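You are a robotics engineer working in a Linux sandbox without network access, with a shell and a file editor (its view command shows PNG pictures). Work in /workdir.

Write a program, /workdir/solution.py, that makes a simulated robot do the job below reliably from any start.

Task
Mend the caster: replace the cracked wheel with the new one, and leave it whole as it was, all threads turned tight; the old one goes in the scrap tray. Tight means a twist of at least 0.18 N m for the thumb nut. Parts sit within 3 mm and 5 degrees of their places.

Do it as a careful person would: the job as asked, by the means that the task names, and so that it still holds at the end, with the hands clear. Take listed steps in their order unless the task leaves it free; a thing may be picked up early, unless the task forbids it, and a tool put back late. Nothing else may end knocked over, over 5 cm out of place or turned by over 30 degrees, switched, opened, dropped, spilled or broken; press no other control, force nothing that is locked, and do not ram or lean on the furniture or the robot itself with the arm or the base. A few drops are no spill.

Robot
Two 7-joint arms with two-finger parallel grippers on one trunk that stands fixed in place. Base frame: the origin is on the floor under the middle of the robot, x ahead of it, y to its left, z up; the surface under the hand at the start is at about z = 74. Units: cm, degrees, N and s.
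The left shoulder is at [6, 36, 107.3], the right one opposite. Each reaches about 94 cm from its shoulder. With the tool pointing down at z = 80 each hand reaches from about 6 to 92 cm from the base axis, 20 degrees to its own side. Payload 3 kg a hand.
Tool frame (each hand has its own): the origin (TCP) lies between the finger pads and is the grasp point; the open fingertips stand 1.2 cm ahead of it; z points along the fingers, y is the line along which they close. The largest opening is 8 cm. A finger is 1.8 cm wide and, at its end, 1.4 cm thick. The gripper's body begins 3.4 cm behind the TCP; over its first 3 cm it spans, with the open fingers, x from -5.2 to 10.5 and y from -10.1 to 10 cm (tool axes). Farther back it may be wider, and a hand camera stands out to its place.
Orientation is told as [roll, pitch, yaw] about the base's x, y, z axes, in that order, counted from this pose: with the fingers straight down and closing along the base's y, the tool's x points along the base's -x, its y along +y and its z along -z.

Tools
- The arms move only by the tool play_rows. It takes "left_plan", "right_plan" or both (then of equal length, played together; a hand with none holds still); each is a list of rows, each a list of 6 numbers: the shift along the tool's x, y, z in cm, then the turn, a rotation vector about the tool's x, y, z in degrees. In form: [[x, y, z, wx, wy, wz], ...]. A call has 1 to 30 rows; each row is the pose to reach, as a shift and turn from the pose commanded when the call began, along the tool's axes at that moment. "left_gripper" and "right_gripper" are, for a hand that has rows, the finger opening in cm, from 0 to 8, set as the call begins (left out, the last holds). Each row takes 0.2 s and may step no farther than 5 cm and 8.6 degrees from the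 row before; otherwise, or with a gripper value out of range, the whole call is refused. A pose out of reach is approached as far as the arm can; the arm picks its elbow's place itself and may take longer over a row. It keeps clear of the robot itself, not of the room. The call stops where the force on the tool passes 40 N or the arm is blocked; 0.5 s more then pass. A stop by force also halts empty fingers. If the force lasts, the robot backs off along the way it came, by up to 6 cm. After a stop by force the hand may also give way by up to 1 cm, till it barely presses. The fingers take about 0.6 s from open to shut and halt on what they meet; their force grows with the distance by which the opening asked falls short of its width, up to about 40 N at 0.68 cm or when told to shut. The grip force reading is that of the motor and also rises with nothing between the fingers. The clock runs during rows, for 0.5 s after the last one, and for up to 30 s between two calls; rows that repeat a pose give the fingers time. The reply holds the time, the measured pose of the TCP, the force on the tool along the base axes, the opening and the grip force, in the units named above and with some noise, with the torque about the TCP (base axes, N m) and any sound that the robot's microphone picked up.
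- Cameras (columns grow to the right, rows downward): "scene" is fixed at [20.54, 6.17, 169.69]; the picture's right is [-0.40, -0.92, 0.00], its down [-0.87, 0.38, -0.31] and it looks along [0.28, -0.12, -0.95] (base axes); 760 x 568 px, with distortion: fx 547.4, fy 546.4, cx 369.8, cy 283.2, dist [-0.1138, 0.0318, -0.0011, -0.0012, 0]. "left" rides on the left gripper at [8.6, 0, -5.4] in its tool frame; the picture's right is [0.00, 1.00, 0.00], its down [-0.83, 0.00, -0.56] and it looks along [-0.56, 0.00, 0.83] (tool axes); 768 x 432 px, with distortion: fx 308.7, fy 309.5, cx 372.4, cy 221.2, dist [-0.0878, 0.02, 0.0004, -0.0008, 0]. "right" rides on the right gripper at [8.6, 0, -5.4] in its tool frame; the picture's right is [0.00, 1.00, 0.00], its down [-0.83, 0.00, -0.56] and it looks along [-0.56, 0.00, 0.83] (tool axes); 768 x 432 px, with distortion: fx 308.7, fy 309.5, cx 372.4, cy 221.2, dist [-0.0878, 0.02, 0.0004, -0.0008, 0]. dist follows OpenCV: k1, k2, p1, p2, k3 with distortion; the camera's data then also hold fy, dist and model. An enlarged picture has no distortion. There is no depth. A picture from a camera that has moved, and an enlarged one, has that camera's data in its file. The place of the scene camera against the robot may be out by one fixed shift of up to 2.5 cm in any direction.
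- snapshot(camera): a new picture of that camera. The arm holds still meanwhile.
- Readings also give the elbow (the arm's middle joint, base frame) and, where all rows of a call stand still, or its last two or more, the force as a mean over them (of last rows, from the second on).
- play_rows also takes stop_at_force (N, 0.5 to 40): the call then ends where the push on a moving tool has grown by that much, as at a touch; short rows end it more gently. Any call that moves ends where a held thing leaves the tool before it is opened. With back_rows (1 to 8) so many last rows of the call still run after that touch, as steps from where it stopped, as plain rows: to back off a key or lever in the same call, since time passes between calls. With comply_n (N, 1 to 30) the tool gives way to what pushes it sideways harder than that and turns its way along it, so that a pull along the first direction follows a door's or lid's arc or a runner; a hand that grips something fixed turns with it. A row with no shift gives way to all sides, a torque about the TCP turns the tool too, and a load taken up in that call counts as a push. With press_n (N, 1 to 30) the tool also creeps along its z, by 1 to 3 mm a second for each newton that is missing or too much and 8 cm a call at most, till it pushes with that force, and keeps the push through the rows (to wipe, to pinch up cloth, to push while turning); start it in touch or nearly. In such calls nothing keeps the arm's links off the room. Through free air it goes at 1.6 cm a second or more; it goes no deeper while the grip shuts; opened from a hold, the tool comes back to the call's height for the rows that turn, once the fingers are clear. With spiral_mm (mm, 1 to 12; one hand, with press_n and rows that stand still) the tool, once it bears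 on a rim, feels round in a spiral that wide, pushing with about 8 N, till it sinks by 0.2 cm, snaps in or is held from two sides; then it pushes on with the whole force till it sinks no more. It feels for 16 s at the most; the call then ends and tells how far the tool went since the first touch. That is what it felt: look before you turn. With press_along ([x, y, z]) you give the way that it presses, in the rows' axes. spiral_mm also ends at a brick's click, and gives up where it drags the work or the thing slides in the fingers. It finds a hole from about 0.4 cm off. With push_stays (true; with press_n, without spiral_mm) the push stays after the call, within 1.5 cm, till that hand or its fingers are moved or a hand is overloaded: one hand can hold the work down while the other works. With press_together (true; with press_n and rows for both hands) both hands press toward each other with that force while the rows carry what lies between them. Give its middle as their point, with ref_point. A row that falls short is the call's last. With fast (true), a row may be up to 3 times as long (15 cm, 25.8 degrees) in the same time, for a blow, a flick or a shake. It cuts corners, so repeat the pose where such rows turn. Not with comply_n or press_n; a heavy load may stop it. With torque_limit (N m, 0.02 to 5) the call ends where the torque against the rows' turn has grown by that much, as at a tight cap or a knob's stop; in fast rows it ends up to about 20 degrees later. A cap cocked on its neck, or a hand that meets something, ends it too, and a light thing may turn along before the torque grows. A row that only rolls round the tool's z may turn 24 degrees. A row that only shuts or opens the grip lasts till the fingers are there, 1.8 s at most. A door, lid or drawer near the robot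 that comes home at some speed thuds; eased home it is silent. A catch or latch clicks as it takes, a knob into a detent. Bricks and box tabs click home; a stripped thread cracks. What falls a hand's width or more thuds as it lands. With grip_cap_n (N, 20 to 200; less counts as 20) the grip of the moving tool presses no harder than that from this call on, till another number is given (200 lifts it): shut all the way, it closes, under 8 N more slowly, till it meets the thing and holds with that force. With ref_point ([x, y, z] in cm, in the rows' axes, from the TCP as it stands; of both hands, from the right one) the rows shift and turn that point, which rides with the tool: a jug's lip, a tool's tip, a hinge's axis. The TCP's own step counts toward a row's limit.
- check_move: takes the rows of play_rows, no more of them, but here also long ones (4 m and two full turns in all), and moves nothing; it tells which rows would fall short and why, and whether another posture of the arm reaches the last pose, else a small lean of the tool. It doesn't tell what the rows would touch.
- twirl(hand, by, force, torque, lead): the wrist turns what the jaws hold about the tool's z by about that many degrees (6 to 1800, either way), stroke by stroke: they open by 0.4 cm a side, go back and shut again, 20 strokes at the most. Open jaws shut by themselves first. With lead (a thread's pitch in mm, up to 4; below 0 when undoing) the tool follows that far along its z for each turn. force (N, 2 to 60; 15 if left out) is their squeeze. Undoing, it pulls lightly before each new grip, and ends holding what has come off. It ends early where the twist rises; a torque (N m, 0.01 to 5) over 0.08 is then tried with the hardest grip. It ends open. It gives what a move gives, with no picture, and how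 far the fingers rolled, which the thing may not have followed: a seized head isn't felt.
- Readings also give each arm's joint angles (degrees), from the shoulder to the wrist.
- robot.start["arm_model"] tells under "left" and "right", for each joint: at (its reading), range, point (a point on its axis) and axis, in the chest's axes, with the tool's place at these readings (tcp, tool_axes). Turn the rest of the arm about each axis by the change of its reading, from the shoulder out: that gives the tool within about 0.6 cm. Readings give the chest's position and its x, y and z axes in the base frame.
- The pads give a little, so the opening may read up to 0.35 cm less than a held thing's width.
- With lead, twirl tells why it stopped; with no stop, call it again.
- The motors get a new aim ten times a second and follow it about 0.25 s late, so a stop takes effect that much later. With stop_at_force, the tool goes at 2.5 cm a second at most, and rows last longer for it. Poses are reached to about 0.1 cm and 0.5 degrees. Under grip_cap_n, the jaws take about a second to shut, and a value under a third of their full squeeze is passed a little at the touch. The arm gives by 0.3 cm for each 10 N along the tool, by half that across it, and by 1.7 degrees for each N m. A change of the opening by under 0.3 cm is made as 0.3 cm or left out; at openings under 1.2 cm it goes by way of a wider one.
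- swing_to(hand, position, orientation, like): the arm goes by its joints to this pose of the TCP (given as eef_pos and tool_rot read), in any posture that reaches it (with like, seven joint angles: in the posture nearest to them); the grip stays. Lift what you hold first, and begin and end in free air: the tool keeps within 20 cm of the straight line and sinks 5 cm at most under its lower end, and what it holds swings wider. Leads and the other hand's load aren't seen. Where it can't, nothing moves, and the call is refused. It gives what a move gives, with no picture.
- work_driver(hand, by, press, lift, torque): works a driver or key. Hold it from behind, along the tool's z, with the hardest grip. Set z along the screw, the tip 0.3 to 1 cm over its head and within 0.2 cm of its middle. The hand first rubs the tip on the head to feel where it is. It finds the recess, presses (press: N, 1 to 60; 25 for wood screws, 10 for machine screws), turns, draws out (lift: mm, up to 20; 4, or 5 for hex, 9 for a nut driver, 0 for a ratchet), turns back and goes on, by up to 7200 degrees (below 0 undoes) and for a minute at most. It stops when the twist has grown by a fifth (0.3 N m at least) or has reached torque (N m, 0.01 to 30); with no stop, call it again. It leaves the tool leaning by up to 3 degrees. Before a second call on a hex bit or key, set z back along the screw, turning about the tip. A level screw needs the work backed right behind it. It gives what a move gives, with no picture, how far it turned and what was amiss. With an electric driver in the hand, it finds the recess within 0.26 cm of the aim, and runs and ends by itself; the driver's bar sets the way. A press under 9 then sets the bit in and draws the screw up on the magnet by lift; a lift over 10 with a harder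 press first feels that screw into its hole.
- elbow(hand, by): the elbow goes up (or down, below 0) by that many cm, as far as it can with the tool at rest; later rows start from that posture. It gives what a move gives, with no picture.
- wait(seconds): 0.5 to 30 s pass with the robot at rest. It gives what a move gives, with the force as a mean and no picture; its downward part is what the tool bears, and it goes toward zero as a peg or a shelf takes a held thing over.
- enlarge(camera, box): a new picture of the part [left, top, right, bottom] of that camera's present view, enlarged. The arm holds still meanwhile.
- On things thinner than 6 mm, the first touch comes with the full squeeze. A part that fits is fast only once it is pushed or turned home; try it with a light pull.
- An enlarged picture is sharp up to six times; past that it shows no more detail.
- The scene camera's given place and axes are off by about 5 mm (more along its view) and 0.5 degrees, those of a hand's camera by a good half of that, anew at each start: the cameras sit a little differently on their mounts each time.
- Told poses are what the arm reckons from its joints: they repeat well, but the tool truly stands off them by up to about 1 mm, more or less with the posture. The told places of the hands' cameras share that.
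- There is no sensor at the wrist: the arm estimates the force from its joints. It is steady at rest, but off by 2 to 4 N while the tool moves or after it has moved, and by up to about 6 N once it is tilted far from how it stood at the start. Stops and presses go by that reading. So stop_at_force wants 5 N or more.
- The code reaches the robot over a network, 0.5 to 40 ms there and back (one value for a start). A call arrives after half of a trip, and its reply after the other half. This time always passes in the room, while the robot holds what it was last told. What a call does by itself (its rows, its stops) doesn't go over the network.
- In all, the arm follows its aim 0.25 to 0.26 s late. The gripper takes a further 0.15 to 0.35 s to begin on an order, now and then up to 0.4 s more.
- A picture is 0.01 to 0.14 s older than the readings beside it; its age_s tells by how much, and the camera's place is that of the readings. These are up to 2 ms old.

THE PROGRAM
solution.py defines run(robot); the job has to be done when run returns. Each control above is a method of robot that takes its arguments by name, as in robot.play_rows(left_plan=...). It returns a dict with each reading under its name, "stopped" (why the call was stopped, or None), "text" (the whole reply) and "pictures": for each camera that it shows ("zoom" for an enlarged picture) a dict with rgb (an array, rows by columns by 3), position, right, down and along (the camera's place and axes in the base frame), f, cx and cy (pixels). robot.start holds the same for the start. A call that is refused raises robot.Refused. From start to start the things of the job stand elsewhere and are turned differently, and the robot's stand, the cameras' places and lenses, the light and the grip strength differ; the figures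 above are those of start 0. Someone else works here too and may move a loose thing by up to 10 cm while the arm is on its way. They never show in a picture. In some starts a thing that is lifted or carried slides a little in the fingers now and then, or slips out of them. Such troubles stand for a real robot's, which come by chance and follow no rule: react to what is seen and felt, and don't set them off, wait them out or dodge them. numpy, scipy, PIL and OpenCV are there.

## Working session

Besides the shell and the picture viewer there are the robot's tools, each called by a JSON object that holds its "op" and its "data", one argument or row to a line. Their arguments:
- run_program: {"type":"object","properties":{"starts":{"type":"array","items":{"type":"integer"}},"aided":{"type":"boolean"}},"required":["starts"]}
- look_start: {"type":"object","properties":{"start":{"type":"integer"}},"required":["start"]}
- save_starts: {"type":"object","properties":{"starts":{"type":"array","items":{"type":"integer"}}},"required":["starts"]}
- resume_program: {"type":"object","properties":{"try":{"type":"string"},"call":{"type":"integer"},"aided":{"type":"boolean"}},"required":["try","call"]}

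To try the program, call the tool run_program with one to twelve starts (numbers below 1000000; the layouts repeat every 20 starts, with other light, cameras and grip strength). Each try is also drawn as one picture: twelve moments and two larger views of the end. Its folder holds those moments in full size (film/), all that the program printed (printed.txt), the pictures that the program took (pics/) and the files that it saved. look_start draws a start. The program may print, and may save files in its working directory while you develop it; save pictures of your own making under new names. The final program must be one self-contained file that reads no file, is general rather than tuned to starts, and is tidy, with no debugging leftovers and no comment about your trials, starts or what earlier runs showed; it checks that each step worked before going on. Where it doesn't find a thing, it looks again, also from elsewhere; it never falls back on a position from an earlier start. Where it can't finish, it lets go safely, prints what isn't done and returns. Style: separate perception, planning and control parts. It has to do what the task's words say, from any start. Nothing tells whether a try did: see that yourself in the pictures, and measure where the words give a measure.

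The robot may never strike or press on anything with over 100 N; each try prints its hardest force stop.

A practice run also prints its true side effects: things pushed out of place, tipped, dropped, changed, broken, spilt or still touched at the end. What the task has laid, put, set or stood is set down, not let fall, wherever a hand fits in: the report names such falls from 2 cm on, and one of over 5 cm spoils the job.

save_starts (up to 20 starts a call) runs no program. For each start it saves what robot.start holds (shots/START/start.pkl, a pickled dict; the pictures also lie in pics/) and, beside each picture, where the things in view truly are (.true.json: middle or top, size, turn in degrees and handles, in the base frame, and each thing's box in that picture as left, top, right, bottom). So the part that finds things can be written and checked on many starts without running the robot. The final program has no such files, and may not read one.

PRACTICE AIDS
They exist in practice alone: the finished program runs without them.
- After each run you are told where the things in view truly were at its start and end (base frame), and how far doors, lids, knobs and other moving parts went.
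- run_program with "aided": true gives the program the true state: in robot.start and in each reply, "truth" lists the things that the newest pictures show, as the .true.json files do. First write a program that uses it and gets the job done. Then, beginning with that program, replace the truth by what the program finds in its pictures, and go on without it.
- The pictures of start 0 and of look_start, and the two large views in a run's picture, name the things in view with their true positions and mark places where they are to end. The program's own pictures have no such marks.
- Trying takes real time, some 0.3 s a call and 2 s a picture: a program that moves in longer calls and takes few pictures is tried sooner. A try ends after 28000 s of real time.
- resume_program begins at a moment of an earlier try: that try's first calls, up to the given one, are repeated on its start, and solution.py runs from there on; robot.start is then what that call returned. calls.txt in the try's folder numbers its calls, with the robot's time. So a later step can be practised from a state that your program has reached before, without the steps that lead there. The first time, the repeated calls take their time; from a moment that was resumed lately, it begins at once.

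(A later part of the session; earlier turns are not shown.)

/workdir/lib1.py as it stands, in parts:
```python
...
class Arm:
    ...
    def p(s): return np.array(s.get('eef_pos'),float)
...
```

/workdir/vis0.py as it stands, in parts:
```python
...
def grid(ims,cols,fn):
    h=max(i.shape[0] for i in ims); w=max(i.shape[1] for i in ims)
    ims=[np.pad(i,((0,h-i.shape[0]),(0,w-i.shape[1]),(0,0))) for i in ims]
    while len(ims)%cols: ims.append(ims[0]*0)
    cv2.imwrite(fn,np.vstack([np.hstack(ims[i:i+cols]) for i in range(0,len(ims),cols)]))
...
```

{"op": "run_program", "data": {
  "starts": [0,2,3,4,5,6,7,8,11,13,16,18],
  "aided": true
}}

```text
start 0: the program ran to its end; ended at 26 s after 21 calls; force stops 0; side effects: none; picture: runs/010_start0/film.png
truly, at the start (base frame, cm): caster vise middle [55.2, -2.9, 79.0], turned -95.0 degrees; new wheel middle [58.5, -32.6, 75.8], turned 32.0 degrees; side plate middle [52.9, -7.3, 81.8], turned -95.0 degrees; thumb nut middle [52.8, -8.8, 83.0], turned -95.0 degrees; cracked wheel middle [52.8, -8.8, 80.2], turned -95.0 degrees; scrap tray top [46.6, 17.8, 75.3], turned -89.0 degrees; scrap tray middle [46.6, 17.8, 76.0], turned -89.0 degrees; caster work board middle [55.9, -7.1, 74.4], turned -89.0 degrees; caster leaflet middle [88.5, -0.2, 87.3], turned -96.0 degrees
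truly, at the end (base frame, cm): caster vise middle [55.2, -2.9, 79.0], turned -95.0 degrees; side plate middle [52.9, -7.3, 81.8], turned -95.0 degrees; thumb nut middle [52.8, -8.8, 83.0], turned -95.0 degrees; cracked wheel middle [52.8, -8.8, 80.2], turned -95.0 degrees; scrap tray top [46.6, 17.8, 75.3], turned -89.0 degrees; caster work board middle [55.9, -7.1, 74.4], turned -89.0 degrees; scrap tray middle [46.6, 17.8, 76.0], turned -89.0 degrees; caster leaflet middle [88.5, -0.2, 87.3], turned -96.0 degrees
 t 6.0 p [49.07, -3.96, 116.0] [-0.1, 14.9, -0.2] F [-0.7, -0.5, -0.2] T [0.09, -0.3, -0.16] w 8.0 0.1 stop None

start 2: the program ran to its end; ended at 27 s after 22 calls; force stops 0; side effects: none; picture: runs/010_start2/film.png
truly, at the start (base frame, cm): caster vise middle [56.3, 0.1, 79.0], turned -107.0 degrees; new wheel middle [62.7, -20.1, 75.8], turned 173.0 degrees; side plate middle [53.2, -3.7, 81.8], turned -107.0 degrees; thumb nut middle [52.8, -5.1, 83.0], turned -107.0 degrees; cracked wheel middle [52.8, -5.1, 80.2], turned -107.0 degrees; scrap tray top [53.4, 18.7, 75.3], turned -13.0 degrees; scrap tray middle [53.4, 18.7, 76.0], turned -13.0 degrees; caster work board middle [56.0, 7.1, 74.4], turned -90.0 degrees; caster leaflet middle [87.7, 15.7, 87.3], turned -94.0 degrees
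truly, at the end (base frame, cm): caster vise middle [56.3, 0.1, 79.0], turned -107.0 degrees; new wheel middle [62.7, -20.1, 75.8], turned 173.0 degrees; side plate middle [53.2, -3.7, 81.8], turned -107.0 degrees; thumb nut middle [52.8, -5.1, 83.0], turned -107.0 degrees; cracked wheel middle [52.8, -5.1, 80.2], turned -107.0 degrees; scrap tray top [53.4, 18.7, 75.3], turned -13.0 degrees; caster work board middle [56.0, 7.1, 74.4], turned -90.0 degrees; scrap tray middle [53.4, 18.7, 76.0], turned -13.0 degrees; caster leaflet middle [87.7, 15.7, 87.3], turned -94.0 degrees
 t 6.5 p [49.03, -4.0, 115.95] [0.0, 14.8, -0.1] F [-0.5, -0.3, -0.2] T [-0.18, -0.14, 0.09] w 7.99 0.0 stop None

start 3: the program ran to its end; ended at 23 s after 21 calls; force stops 0; side effects: none; picture: runs/010_start3/film.png
truly, at the start (base frame, cm): caster vise middle [53.9, 6.5, 79.0], turned -132.0 degrees; new wheel middle [52.3, -19.0, 75.8], turned 70.0 degrees; side plate middle [49.4, 4.4, 81.8], turned -132.0 degrees; thumb nut middle [48.4, 3.3, 83.0], turned -132.0 degrees; cracked wheel middle [48.4, 3.3, 80.2], turned -132.0 degrees; scrap tray top [41.0, 32.1, 75.3], turned -90.0 degrees; scrap tray middle [41.0, 32.1, 76.0], turned -90.0 degrees; caster work board middle [50.1, 7.1, 74.4], turned -90.0 degrees; caster leaflet middle [82.4, 5.9, 87.3], turned -93.0 degrees
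truly, at the end (base frame, cm): caster vise middle [53.9, 6.5, 79.0], turned -132.0 degrees; new wheel middle [52.3, -19.0, 75.8], turned 70.0 degrees; side plate middle [49.4, 4.4, 81.8], turned -132.0 degrees; thumb nut middle [48.4, 3.3, 83.0], turned -132.0 degrees; cracked wheel middle [48.4, 3.3, 80.2], turned -132.0 degrees; scrap tray top [41.0, 32.1, 75.3], turned -90.0 degrees; caster work board middle [50.1, 7.1, 74.4], turned -90.0 degrees; scrap tray middle [41.0, 32.1, 76.0], turned -90.0 degrees; caster leaflet middle [82.4, 5.9, 87.3], turned -93.0 degrees
 t 4.6 p [49.06, -3.97, 115.97] [-0.1, 15.2, 0.1] F [0.1, -0.6, 0.4] T [0.07, -0.01, 0.0] w 8.01 0.2 stop None

start 4: the program ran to its end; ended at 28 s after 21 calls; force stops 0; side effects: none; picture: runs/010_start4/film.png
truly, at the start (base frame, cm): caster vise middle [58.7, -12.5, 79.0], turned -100.0 degrees; new wheel middle [72.5, -13.2, 75.8], turned -9.0 degrees; side plate middle [56.1, -16.6, 81.8], turned -100.0 degrees; thumb nut middle [55.8, -18.1, 83.0], turned -100.0 degrees; cracked wheel middle [55.8, -18.1, 80.2], turned -100.0 degrees; scrap tray top [50.6, 12.8, 75.3], turned -90.0 degrees; scrap tray middle [50.6, 12.8, 76.0], turned -90.0 degrees; caster work board middle [59.8, -12.1, 74.4], turned -90.0 degrees; caster leaflet middle [90.3, -10.4, 87.3], turned -93.0 degrees
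truly, at the end (base frame, cm): caster vise middle [58.7, -12.5, 79.0], turned -100.0 degrees; new wheel middle [72.5, -13.2, 75.8], turned -9.0 degrees; side plate middle [56.1, -16.6, 81.8], turned -100.0 degrees; thumb nut middle [55.8, -18.1, 83.0], turned -100.0 degrees; cracked wheel middle [55.8, -18.1, 80.2], turned -100.0 degrees; scrap tray top [50.6, 12.8, 75.3], turned -90.0 degrees; caster work board middle [59.8, -12.1, 74.4], turned -90.0 degrees; scrap tray middle [50.6, 12.8, 76.0], turned -90.0 degrees; caster leaflet middle [90.3, -10.4, 87.3], turned -93.0 degrees
 t 7.5 p [49.05, -3.99, 116.02] [-0.2, 15.1, 0.0] F [-1.0, 1.5, -1.3] T [-0.25, -0.22, 0.12] w 8.0 0.0 stop None

start 5: the program ran to its end; ended at 27 s after 22 calls; force stops 0; side effects: none; picture: runs/010_start5/film.png
truly, at the start (base frame, cm): caster vise middle [52.5, 0.5, 79.0], turned -113.0 degrees; new wheel middle [53.7, -20.4, 75.8], turned 76.0 degrees; side plate middle [48.9, -2.9, 81.8], turned -113.0 degrees; thumb nut middle [48.3, -4.3, 83.0], turned -113.0 degrees; cracked wheel middle [48.3, -4.2, 80.2], turned -113.0 degrees; scrap tray top [36.3, 29.2, 75.3], turned -90.0 degrees; caster leaflet middle [78.4, 11.6, 87.3], turned -84.0 degrees; scrap tray middle [36.3, 29.2, 76.0], turned -90.0 degrees; caster work board middle [45.3, 4.3, 74.4], turned -90.0 degrees
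truly, at the end (base frame, cm): caster vise middle [52.5, 0.5, 79.0], turned -113.0 degrees; new wheel middle [53.7, -20.4, 75.8], turned 76.0 degrees; side plate middle [48.9, -2.9, 81.8], turned -113.0 degrees; thumb nut middle [48.3, -4.3, 83.0], turned -113.0 degrees; cracked wheel middle [48.3, -4.2, 80.2], turned -113.0 degrees; scrap tray top [36.3, 29.2, 75.3], turned -90.0 degrees; caster work board middle [45.3, 4.3, 74.4], turned -90.0 degrees; caster leaflet middle [78.4, 11.6, 87.3], turned -84.0 degrees; scrap tray middle [36.3, 29.2, 76.0], turned -90.0 degrees
 t 6.4 p [48.98, -4.0, 115.96] [0.2, 14.7, -0.2] F [-0.3, 1.1, -0.2] T [-0.1, 0.09, -0.08] w 8.0 0.0 stop None

start 6: the program ran to its end; ended at 28 s after 22 calls; force stops 0; side effects: none; picture: runs/010_start6/film.png
truly, at the start (base frame, cm): caster vise middle [73.1, -3.2, 79.0], turned -46.0 degrees; new wheel middle [75.4, -28.7, 75.8], turned -122.0 degrees; side plate middle [74.9, -7.8, 81.8], turned -46.0 degrees; thumb nut middle [75.9, -8.9, 83.0], turned -46.0 degrees; cracked wheel middle [75.9, -8.9, 80.2], turned -46.0 degrees; scrap tray top [65.9, 25.7, 75.3], turned -90.0 degrees; scrap tray middle [65.9, 25.7, 76.0], turned -90.0 degrees; caster work board middle [74.9, 0.7, 74.4], turned -90.0 degrees
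truly, at the end (base frame, cm): caster vise middle [73.1, -3.2, 79.0], turned -46.0 degrees; new wheel middle [75.4, -28.7, 75.8], turned -122.0 degrees; side plate middle [74.9, -7.8, 81.8], turned -46.0 degrees; thumb nut middle [75.9, -8.9, 83.0], turned -46.0 degrees; cracked wheel middle [75.9, -8.9, 80.2], turned -46.0 degrees; scrap tray top [65.9, 25.7, 75.3], turned -90.0 degrees; caster work board middle [74.9, 0.7, 74.4], turned -90.0 degrees; caster leaflet middle [109.1, 0.4, 87.3], turned -95.0 degrees; scrap tray middle [65.9, 25.7, 76.0], turned -90.0 degrees
 t 6.5 p [48.98, -3.99, 115.99] [-0.1, 14.9, -0.1] F [-1.8, -1.7, -0.7] T [-0.02, -0.44, -0.24] w 8.0 0.1 stop None

start 7: the program ran to its end; ended at 26 s after 22 calls; force stops 0; side effects: none; picture: runs/010_start7/film.png
truly, at the start (base frame, cm): caster vise middle [41.0, -4.2, 79.0], turned -146.0 degrees; new wheel middle [57.1, -16.5, 75.8], turned 64.0 degrees; side plate middle [36.2, -5.2, 81.8], turned -146.0 degrees; thumb nut middle [35.0, -6.0, 83.0], turned -146.0 degrees; cracked wheel middle [35.0, -6.0, 80.2], turned -146.0 degrees; scrap tray top [35.6, 19.9, 75.3], turned -90.0 degrees; caster leaflet middle [80.3, 4.7, 87.3], turned -94.0 degrees; scrap tray middle [35.6, 19.9, 76.0], turned -90.0 degrees; caster work board middle [44.5, -5.2, 74.4], turned -90.0 degrees
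truly, at the end (base frame, cm): caster vise middle [41.0, -4.2, 79.0], turned -146.0 degrees; new wheel middle [57.1, -16.5, 75.8], turned 64.0 degrees; side plate middle [36.2, -5.2, 81.8], turned -146.0 degrees; thumb nut middle [35.0, -6.0, 83.0], turned -146.0 degrees; cracked wheel middle [35.0, -6.0, 80.2], turned -146.0 degrees; scrap tray top [35.6, 19.9, 75.3], turned -90.0 degrees; caster work board middle [44.5, -5.2, 74.4], turned -90.0 degrees; scrap tray middle [35.6, 19.9, 76.0], turned -90.0 degrees
 t 6.1 p [48.98, -4.05, 115.95] [0.1, 15.2, -0.1] F [-1.0, -1.2, 0.1] T [0.09, 0.02, 0.0] w 7.99 0.0 stop None

start 8: the program ran to its end; ended at 28 s after 22 calls; force stops 0; side effects: none; picture: runs/010_start8/film.png
truly, at the start (base frame, cm): caster vise middle [65.9, -18.3, 79.0], turned -91.0 degrees; new wheel middle [74.3, -31.2, 75.8], turned -146.0 degrees; side plate middle [63.9, -22.8, 81.8], turned -91.0 degrees; thumb nut middle [63.9, -24.3, 83.0], turned -91.0 degrees; cracked wheel middle [63.9, -24.3, 80.2], turned -91.0 degrees; scrap tray top [65.0, 4.1, 75.3], turned -53.0 degrees; scrap tray middle [65.0, 4.1, 76.0], turned -53.0 degrees; caster work board middle [65.3, -10.1, 74.4], turned -89.0 degrees
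truly, at the end (base frame, cm): caster vise middle [65.9, -18.3, 79.0], turned -91.0 degrees; new wheel middle [74.3, -31.2, 75.8], turned -146.0 degrees; side plate middle [63.9, -22.8, 81.8], turned -91.0 degrees; thumb nut middle [63.9, -24.3, 83.0], turned -91.0 degrees; cracked wheel middle [63.9, -24.3, 80.2], turned -91.0 degrees; scrap tray top [65.0, 4.1, 75.3], turned -53.0 degrees; caster work board middle [65.3, -10.1, 74.4], turned -89.0 degrees; scrap tray middle [65.0, 4.1, 76.0], turned -53.0 degrees; caster leaflet middle [100.4, -7.2, 87.3], turned -99.0 degrees
 t 7.7 p [48.93, -4.02, 115.95] [0.1, 15.1, 0.2] F [-0.9, 0.2, 1.3] T [-0.01, -0.1, -0.02] w 8.0 0.0 stop None

start 11: the program ran to its end; ended at 26 s after 22 calls; force stops 0; side effects: none; picture: runs/010_start11/film.png
truly, at the start (base frame, cm): caster vise middle [64.3, -11.5, 79.0], turned -142.0 degrees; new wheel middle [72.1, -41.1, 75.8], turned 95.0 degrees; side plate middle [59.5, -12.8, 81.8], turned -142.0 degrees; thumb nut middle [58.3, -13.7, 83.0], turned -142.0 degrees; cracked wheel middle [58.4, -13.7, 80.2], turned -142.0 degrees; scrap tray top [56.0, 12.2, 75.3], turned -90.0 degrees; scrap tray middle [56.0, 12.2, 76.0], turned -90.0 degrees; caster work board middle [64.9, -12.9, 74.4], turned -90.0 degrees
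truly, at the end (base frame, cm): caster vise middle [64.3, -11.5, 79.0], turned -142.0 degrees; new wheel middle [72.1, -41.1, 75.8], turned 95.0 degrees; side plate middle [59.5, -12.8, 81.8], turned -142.0 degrees; thumb nut middle [58.3, -13.7, 83.0], turned -142.0 degrees; cracked wheel middle [58.4, -13.7, 80.2], turned -142.0 degrees; scrap tray top [56.0, 12.2, 75.3], turned -90.0 degrees; caster work board middle [64.9, -12.9, 74.4], turned -90.0 degrees; scrap tray middle [56.0, 12.2, 76.0], turned -90.0 degrees; caster leaflet middle [97.0, -2.5, 87.3], turned -86.0 degrees
 t 6.9 p [49.0, -3.96, 115.98] [0.1, 15.0, -0.1] F [0.5, -0.6, -0.6] T [0.2, 0.23, -0.09] w 7.99 0.1 stop None

start 13: the program ran to its end; ended at 29 s after 22 calls; force stops 0; side effects: none; picture: runs/010_start13/film.png
truly, at the start (base frame, cm): caster vise middle [70.2, -9.2, 79.0], turned -96.0 degrees; new wheel middle [76.1, -28.7, 75.8], turned -89.0 degrees; side plate middle [67.8, -13.5, 81.8], turned -96.0 degrees; thumb nut middle [67.7, -15.0, 83.0], turned -96.0 degrees; cracked wheel middle [67.7, -15.0, 80.2], turned -96.0 degrees; scrap tray top [55.3, 21.9, 75.3], turned -88.0 degrees; scrap tray middle [55.3, 21.9, 76.0], turned -88.0 degrees; caster work board middle [65.0, -2.9, 74.4], turned -88.0 degrees
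truly, at the end (base frame, cm): caster vise middle [70.2, -9.2, 79.0], turned -96.0 degrees; new wheel middle [76.1, -28.7, 75.8], turned -89.0 degrees; side plate middle [67.8, -13.5, 81.8], turned -96.0 degrees; thumb nut middle [67.7, -15.0, 83.0], turned -96.0 degrees; cracked wheel middle [67.7, -15.0, 80.2], turned -96.0 degrees; scrap tray top [55.3, 21.9, 75.3], turned -88.0 degrees; caster work board middle [65.0, -2.9, 74.4], turned -88.0 degrees; caster leaflet middle [100.0, -8.6, 87.3], turned -85.0 degrees; scrap tray middle [55.3, 21.9, 76.0], turned -88.0 degrees
 t 7.2 p [49.12, -3.99, 116.01] [-0.1, 15.1, -0.2] F [-0.7, 0.0, 0.4] T [-0.15, -0.16, 0.02] w 8.0 0.0 stop None

start 16: the program ran to its end; ended at 26 s after 21 calls; force stops 0; side effects: none; picture: runs/010_start16/film.png
truly, at the start (base frame, cm): caster vise middle [45.3, 4.6, 79.0], turned -74.0 degrees; new wheel middle [54.6, -17.8, 75.8], turned 41.0 degrees; side plate middle [44.7, -0.3, 81.8], turned -74.0 degrees; thumb nut middle [45.1, -1.8, 83.0], turned -74.0 degrees; cracked wheel middle [45.1, -1.7, 80.2], turned -74.0 degrees; scrap tray top [36.2, 27.7, 75.3], turned -90.0 degrees; caster leaflet middle [76.9, 0.1, 87.3], turned -93.0 degrees; scrap tray middle [36.2, 27.7, 76.0], turned -90.0 degrees; caster work board middle [45.4, 2.8, 74.4], turned -90.0 degrees
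truly, at the end (base frame, cm): caster vise middle [45.3, 4.6, 79.0], turned -74.0 degrees; new wheel middle [54.6, -17.8, 75.8], turned 41.0 degrees; side plate middle [44.7, -0.3, 81.8], turned -74.0 degrees; thumb nut middle [45.1, -1.8, 83.0], turned -74.0 degrees; cracked wheel middle [45.1, -1.7, 80.2], turned -74.0 degrees; scrap tray top [36.2, 27.7, 75.3], turned -90.0 degrees; caster work board middle [45.4, 2.8, 74.4], turned -90.0 degrees; caster leaflet middle [76.9, 0.1, 87.3], turned -93.0 degrees; scrap tray middle [36.2, 27.7, 76.0], turned -90.0 degrees
 t 5.3 p [49.01, -4.01, 115.99] [-0.2, 14.9, -0.1] F [0.8, -0.1, -1.6] T [0.12, 0.29, -0.06] w 8.0 0.1 stop None

start 18: the program ran to its end; ended at 29 s after 22 calls; force stops 0; side effects: none; picture: runs/010_start18/film.png
truly, at the start (base frame, cm): caster vise middle [52.9, -6.8, 79.0], turned -36.0 degrees; new wheel middle [66.2, -30.2, 75.8], turned 137.0 degrees; side plate middle [55.4, -11.0, 81.8], turned -36.0 degrees; thumb nut middle [56.6, -11.9, 83.0], turned -36.0 degrees; cracked wheel middle [56.6, -11.9, 80.2], turned -36.0 degrees; scrap tray top [45.6, 15.6, 75.3], turned -89.0 degrees; scrap tray middle [45.6, 15.6, 76.0], turned -89.0 degrees; caster leaflet middle [90.2, -0.8, 87.3], turned -86.0 degrees; caster work board middle [55.2, -9.1, 74.4], turned -89.0 degrees
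truly, at the end (base frame, cm): caster vise middle [52.9, -6.8, 79.0], turned -36.0 degrees; new wheel middle [66.2, -30.2, 75.8], turned 137.0 degrees; side plate middle [55.4, -11.0, 81.8], turned -36.0 degrees; thumb nut middle [56.6, -11.9, 83.0], turned -36.0 degrees; cracked wheel middle [56.6, -11.9, 80.2], turned -36.0 degrees; scrap tray top [45.6, 15.6, 75.3], turned -89.0 degrees; caster work board middle [55.2, -9.1, 74.4], turned -89.0 degrees; scrap tray middle [45.6, 15.6, 76.0], turned -89.0 degrees; caster leaflet middle [90.2, -0.8, 87.3], turned -86.0 degrees
 t 6.5 p [48.92, -3.98, 115.94] [-0.1, 15.1, -0.1] F [-0.5, -0.8, 0.6] T [0.03, -0.05, 0.0] w 7.99 0.1 stop None
```

```bash
cd /workdir; python3 - <<'EOF'
import pickle,cv2,numpy as np
from vis0 import grid
ims=[]
for s in [0,2,3,4,5,6,7,8,11,13,16,18]:
    S=pickle.load(open(f'runs/010_start{s}/shots.pkl','rb'))
    im=cv2.resize(S[0]['pic']['rgb'][:,:,::-1],(576,324),interpolation=cv2.INTER_AREA); cv2.putText(im,str(s),(4,20),0,.7,(0,255,255),2); ims.append(im)
grid(ims,3,'tmp/a.png')
EOF
```

```text
(no output)
```

View /workdir/tmp/a.png

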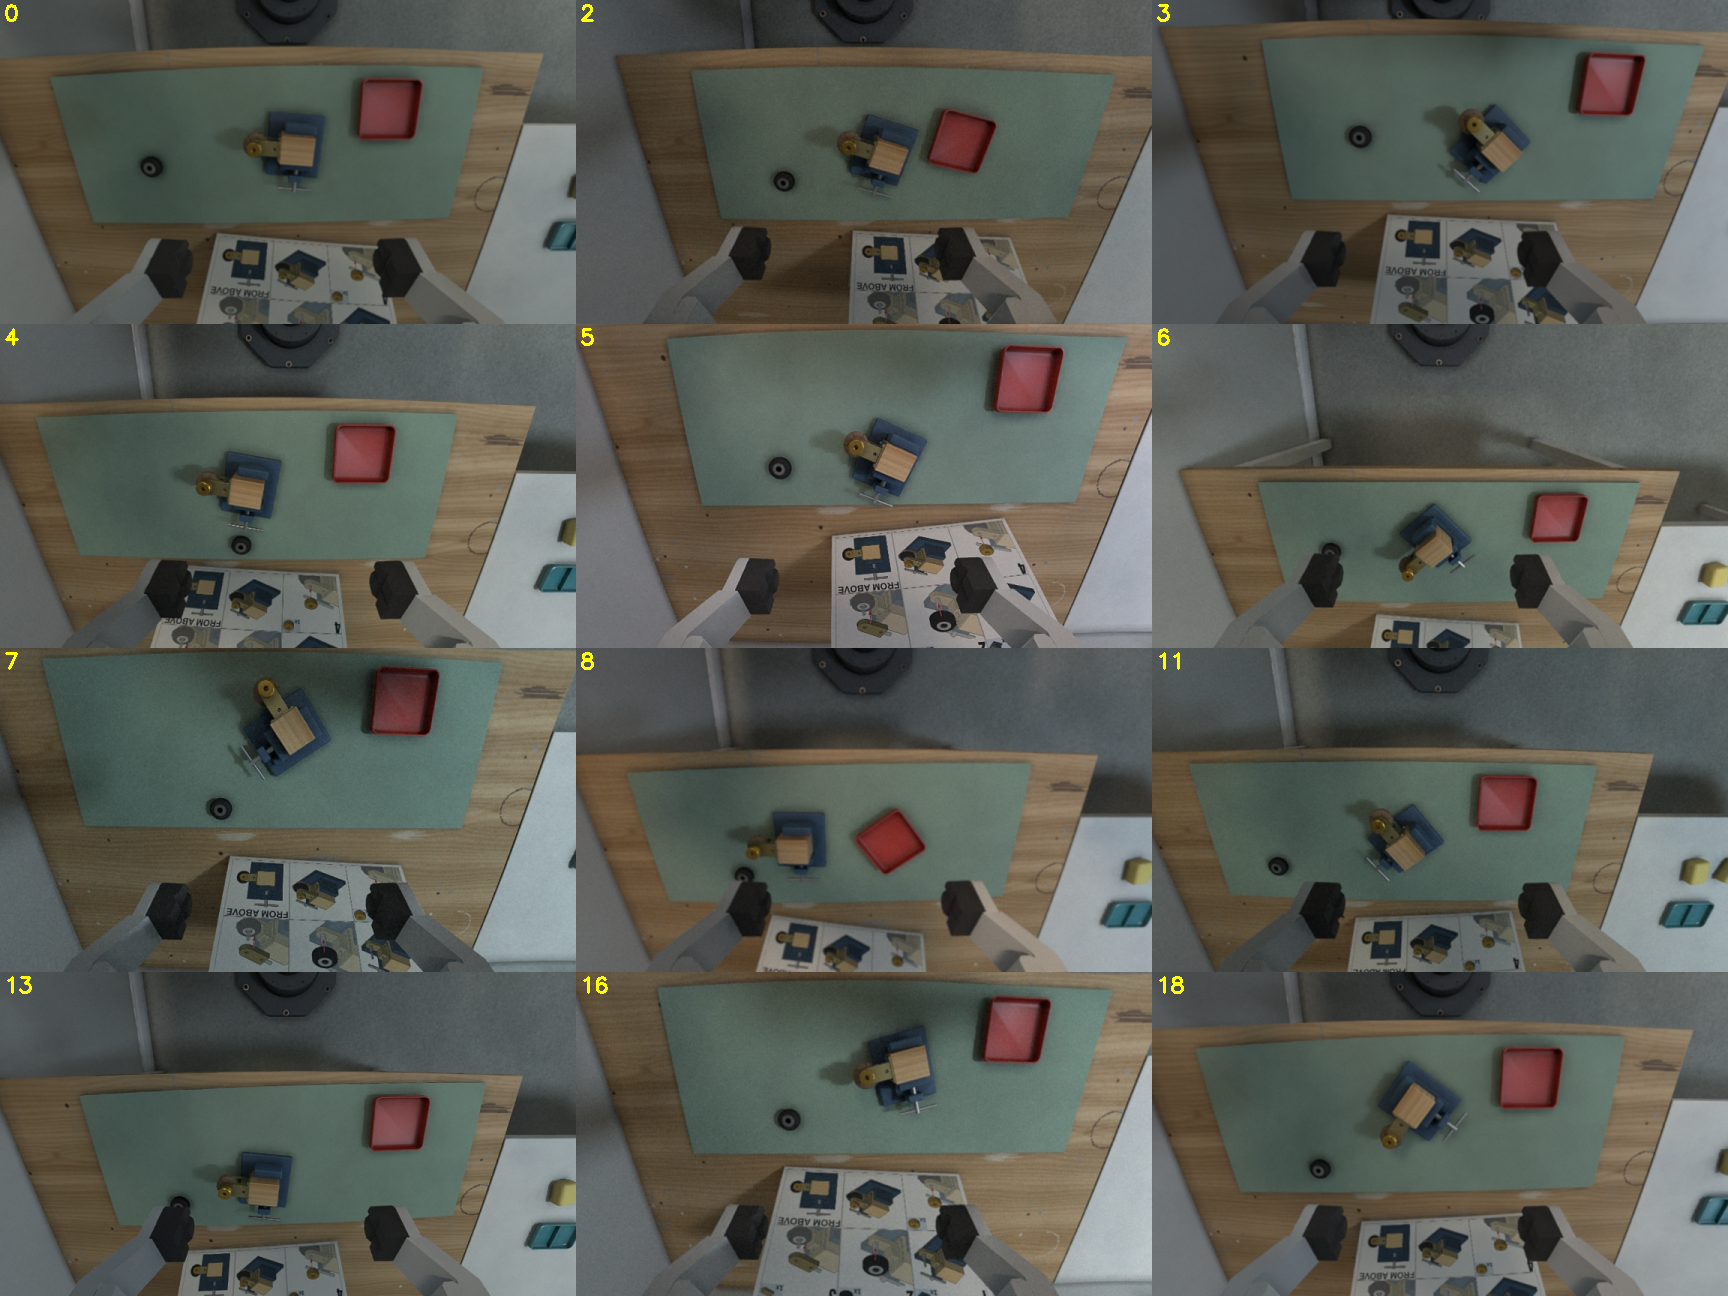

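```bash
cd /workdir; cat > st1.py <<'EOF'
import pickle,cv2,numpy as np
np.set_printoptions(suppress=True,linewidth=220,precision=2)
def proj(p,P):
    A=np.array([p['right'],p['down'],p['along']]); c=(P-p['position'])@A.T; x=c[...,:2]/c[...,2:]
    r2=(x**2).sum(-1,keepdims=True); k=p['dist']; x=x*(1+k[0]*r2+k[1]*r2*r2)
    return x*[p['f'],p['fy']]+[p['cx'],p['cy']]
def T(tr,n): return [t for t in tr if t['name']==n and 'centre' in t][0]
for s in [0,2,3,4,5,6,7,8,11,13,16,18]:
    S=pickle.load(open(f'runs/010_start{s}/shots.pkl','rb')); p=S[0]['pic']; tr=S[0]['truth']+S[1]['truth']
    L=np.log(cv2.GaussianBlur(p['rgb'].astype(np.float32),(0,0),1.5)+2); 
    def col(P):
        q=np.rint(proj(p,np.array(P,float))).astype(int); ok=(q[:,0]>0)&(q[:,0]<768)&(q[:,1]>0)&(q[:,1]<432); c=L[q[ok,1],q[ok,0]]
        return np.c_[c[:,1]-(c[:,0]+c[:,2])/2,c[:,2]-c[:,0]]
    b=np.array(T(tr,'caster work board')['centre']); rng=np.random.default_rng(0)
    B=col(b+rng.uniform(-1,1,(3000,3))*[16,43,0]+[0,0,.5]); F=col(b+[-32,0,0]+rng.uniform(-1,1,(1000,3))*[7,40,0]); W=col(b+[21,0,0]+rng.uniform(-1,1,(1000,3))*[2,40,0])
    v=T(tr,'side plate'); a=np.radians(v['yaw']); u=np.array([np.cos(a),np.sin(a),0]); w=np.array([-u[1],u[0],0]); n=np.array(T(tr,'thumb nut')['centre'])
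    print(s,'board g',np.percentile(B[:,0],[15,50,95]),'b',np.percentile(B[:,1],[15,50,90]),'floor',np.percentile(F[:,0],[50,98]) if len(F) else '', 'wood',np.median(W,0),'blue',np.median(col([n-u*3+w*k-[0,0,7.5] for k in (-5,-4,4,5,6)]),0),'tray',col([T(tr,'scrap tray')['centre']])[0],'nut',col([n+u*.8+[0,0,.8]])[0],'plate',col([n-u*2.4-[0,0,.8]])[0])
EOF
python3 st1.py
```

```text
0 board g [0.14 0.15 0.16] b [0.02 0.06 0.09] floor [0.05 0.07] wood [ 0.08 -0.5 ] blue [0.07 0.44] tray [-0.31 -0.56] nut [ 0.35 -1.12] plate [ 0.18 -0.51]Traceback (most recent call last):
  File "/workdir/st1.py", line 17, in <module>
    print(s,'board g',np.percentile(B[:,0],[15,50,95]),'b',np.percentile(B[:,1],[15,50,90]),'floor',np.percentile(F[:,0],[50,98]) if len(F) else '', 'wood',np.median(W,0),'blue',np.median(col([n-u*3+w*k-[0,0,7.5] for k in (-5,-4,4,5,6)]),0),'tray',col([T(tr,'scrap tray')['centre']])[0],'nut',col([n+u*.8+[0,0,.8]])[0],'plate',col([n-u*2.4-[0,0,.8]])[0])
                                                                                                                                                                                                                                                             ~^^^^^^^^^^^^^^^^^
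  File "/workdir/st1.py", line 7, in T
    def T(tr,n): return [t for t in tr if t['name']==n and 'centre' in t][0]
                        ~~~~~~~~~~~~~~~~~~~~~~~~~~~~~~~~~~~~~~~~~~~~~~~~~^^^
IndexError: list index out of range
```

```bash
cd /workdir; python3 - <<'EOF'
s=open('st1.py').read()
s=s.replace("tr=S[0]['truth']+S[1]['truth']","tr=S[0]['truth']+S[1]['truth']+sum([json.load(open(f'shots/{s}/pics/000_{c}.true.json'))['things'] for c in ('scene','left','right')],[])").replace("import pickle","import json,pickle")
s=s.replace("[0])\n","[0],flush=True)\n") 
open('st1.py','w').write(s)
EOF
python3 st1.py 2>&1 | cut -c1-230
```

```text
0 board g [0.14 0.15 0.16] b [0.02 0.06 0.09] floor [0.05 0.07] wood [ 0.08 -0.5 ] blue [0.07 0.44] tray [-0.31 -0.56] nut [ 0.35 -1.12] plate [ 0.18 -0.51]
2 board g [0.12 0.13 0.14] b [-0.02  0.02  0.07] floor [0.03 0.05] wood [ 0.05 -0.47] blue [0.04 0.45] tray [-0.4  -0.86] nut [ 0.37 -1.2 ] plate [ 0.15 -0.52]
3 board g [0.12 0.13 0.14] b [0.04 0.09 0.13] floor [0.03 0.03] wood [ 0.05 -0.42] blue [0.04 0.46] tray [-0.28 -0.45] nut [ 0.31 -1.01] plate [ 0.14 -0.34]
4 board g [0.13 0.15 0.16] b [0.02 0.07 0.11] floor [0.04 0.06] wood [ 0.06 -0.24] blue [0.07 0.45] tray [-0.34 -0.65] nut [ 0.36 -1.13] plate [ 0.18 -0.53]
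5 board g [0.08 0.1  0.11] b [-0.03  0.06  0.11] floor  wood [ 0.02 -0.47] blue [0.02 0.44] tray [-0.34 -0.54] nut [ 0.18 -0.85] plate [ 0.13 -0.49]
6 board g [0.03 0.14 0.15] b [-0.08  0.05  0.09] floor [0.04 0.07] wood [ 0.07 -0.46] blue [ 0.06 -0.28] tray [-0.33 -0.65] nut [ 0.18 -0.4 ] plate [ 0.18 -0.58]
7 board g [0.14 0.16 0.17] b [0.06 0.17 0.2 ] floor  wood [ 0.08 -0.38] blue [0.07 0.47] tray [-0.3  -0.55] nut [ 0.34 -1.14] plate [ 0.18 -0.45]
8 board g [0.06 0.12 0.13] b [-0.03  0.04  0.11] floor [0.02 0.04] wood [ 0.06 -0.41] blue [ 0.05 -0.47] tray [-0.47 -1.12] nut [ 0.28 -0.92] plate [ 0.18 -0.6 ]
11 board g [0.1  0.15 0.16] b [0.02 0.09 0.14] floor [0.05 0.06] wood [ 0.08 -0.36] blue [0.09 0.47] tray [-0.36 -0.68] nut [ 0.38 -1.24] plate [ 0.18 -0.49]
13 board g [0.08 0.14 0.15] b [0.08 0.12 0.15] floor [0.04 0.05] wood [ 0.07 -0.39] blue [ 0.1  -0.06] tray [-0.28 -0.48] nut [ 0.34 -0.98] plate [ 0.17 -0.41]
16 board g [0.12 0.13 0.15] b [-0.    0.09  0.13] floor  wood [ 0.05 -0.41] blue [0.03 0.51] tray [-0.29 -0.52] nut [ 0.25 -0.84] plate [ 0.13 -0.38]
18 board g [0.12 0.13 0.14] b [0.02 0.07 0.11] floor [0.03 0.05] wood [ 0.06 -0.49] blue [0.04 0.38] tray [-0.34 -0.64] nut [ 0.3  -0.94] plate [ 0.16 -0.52]
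```

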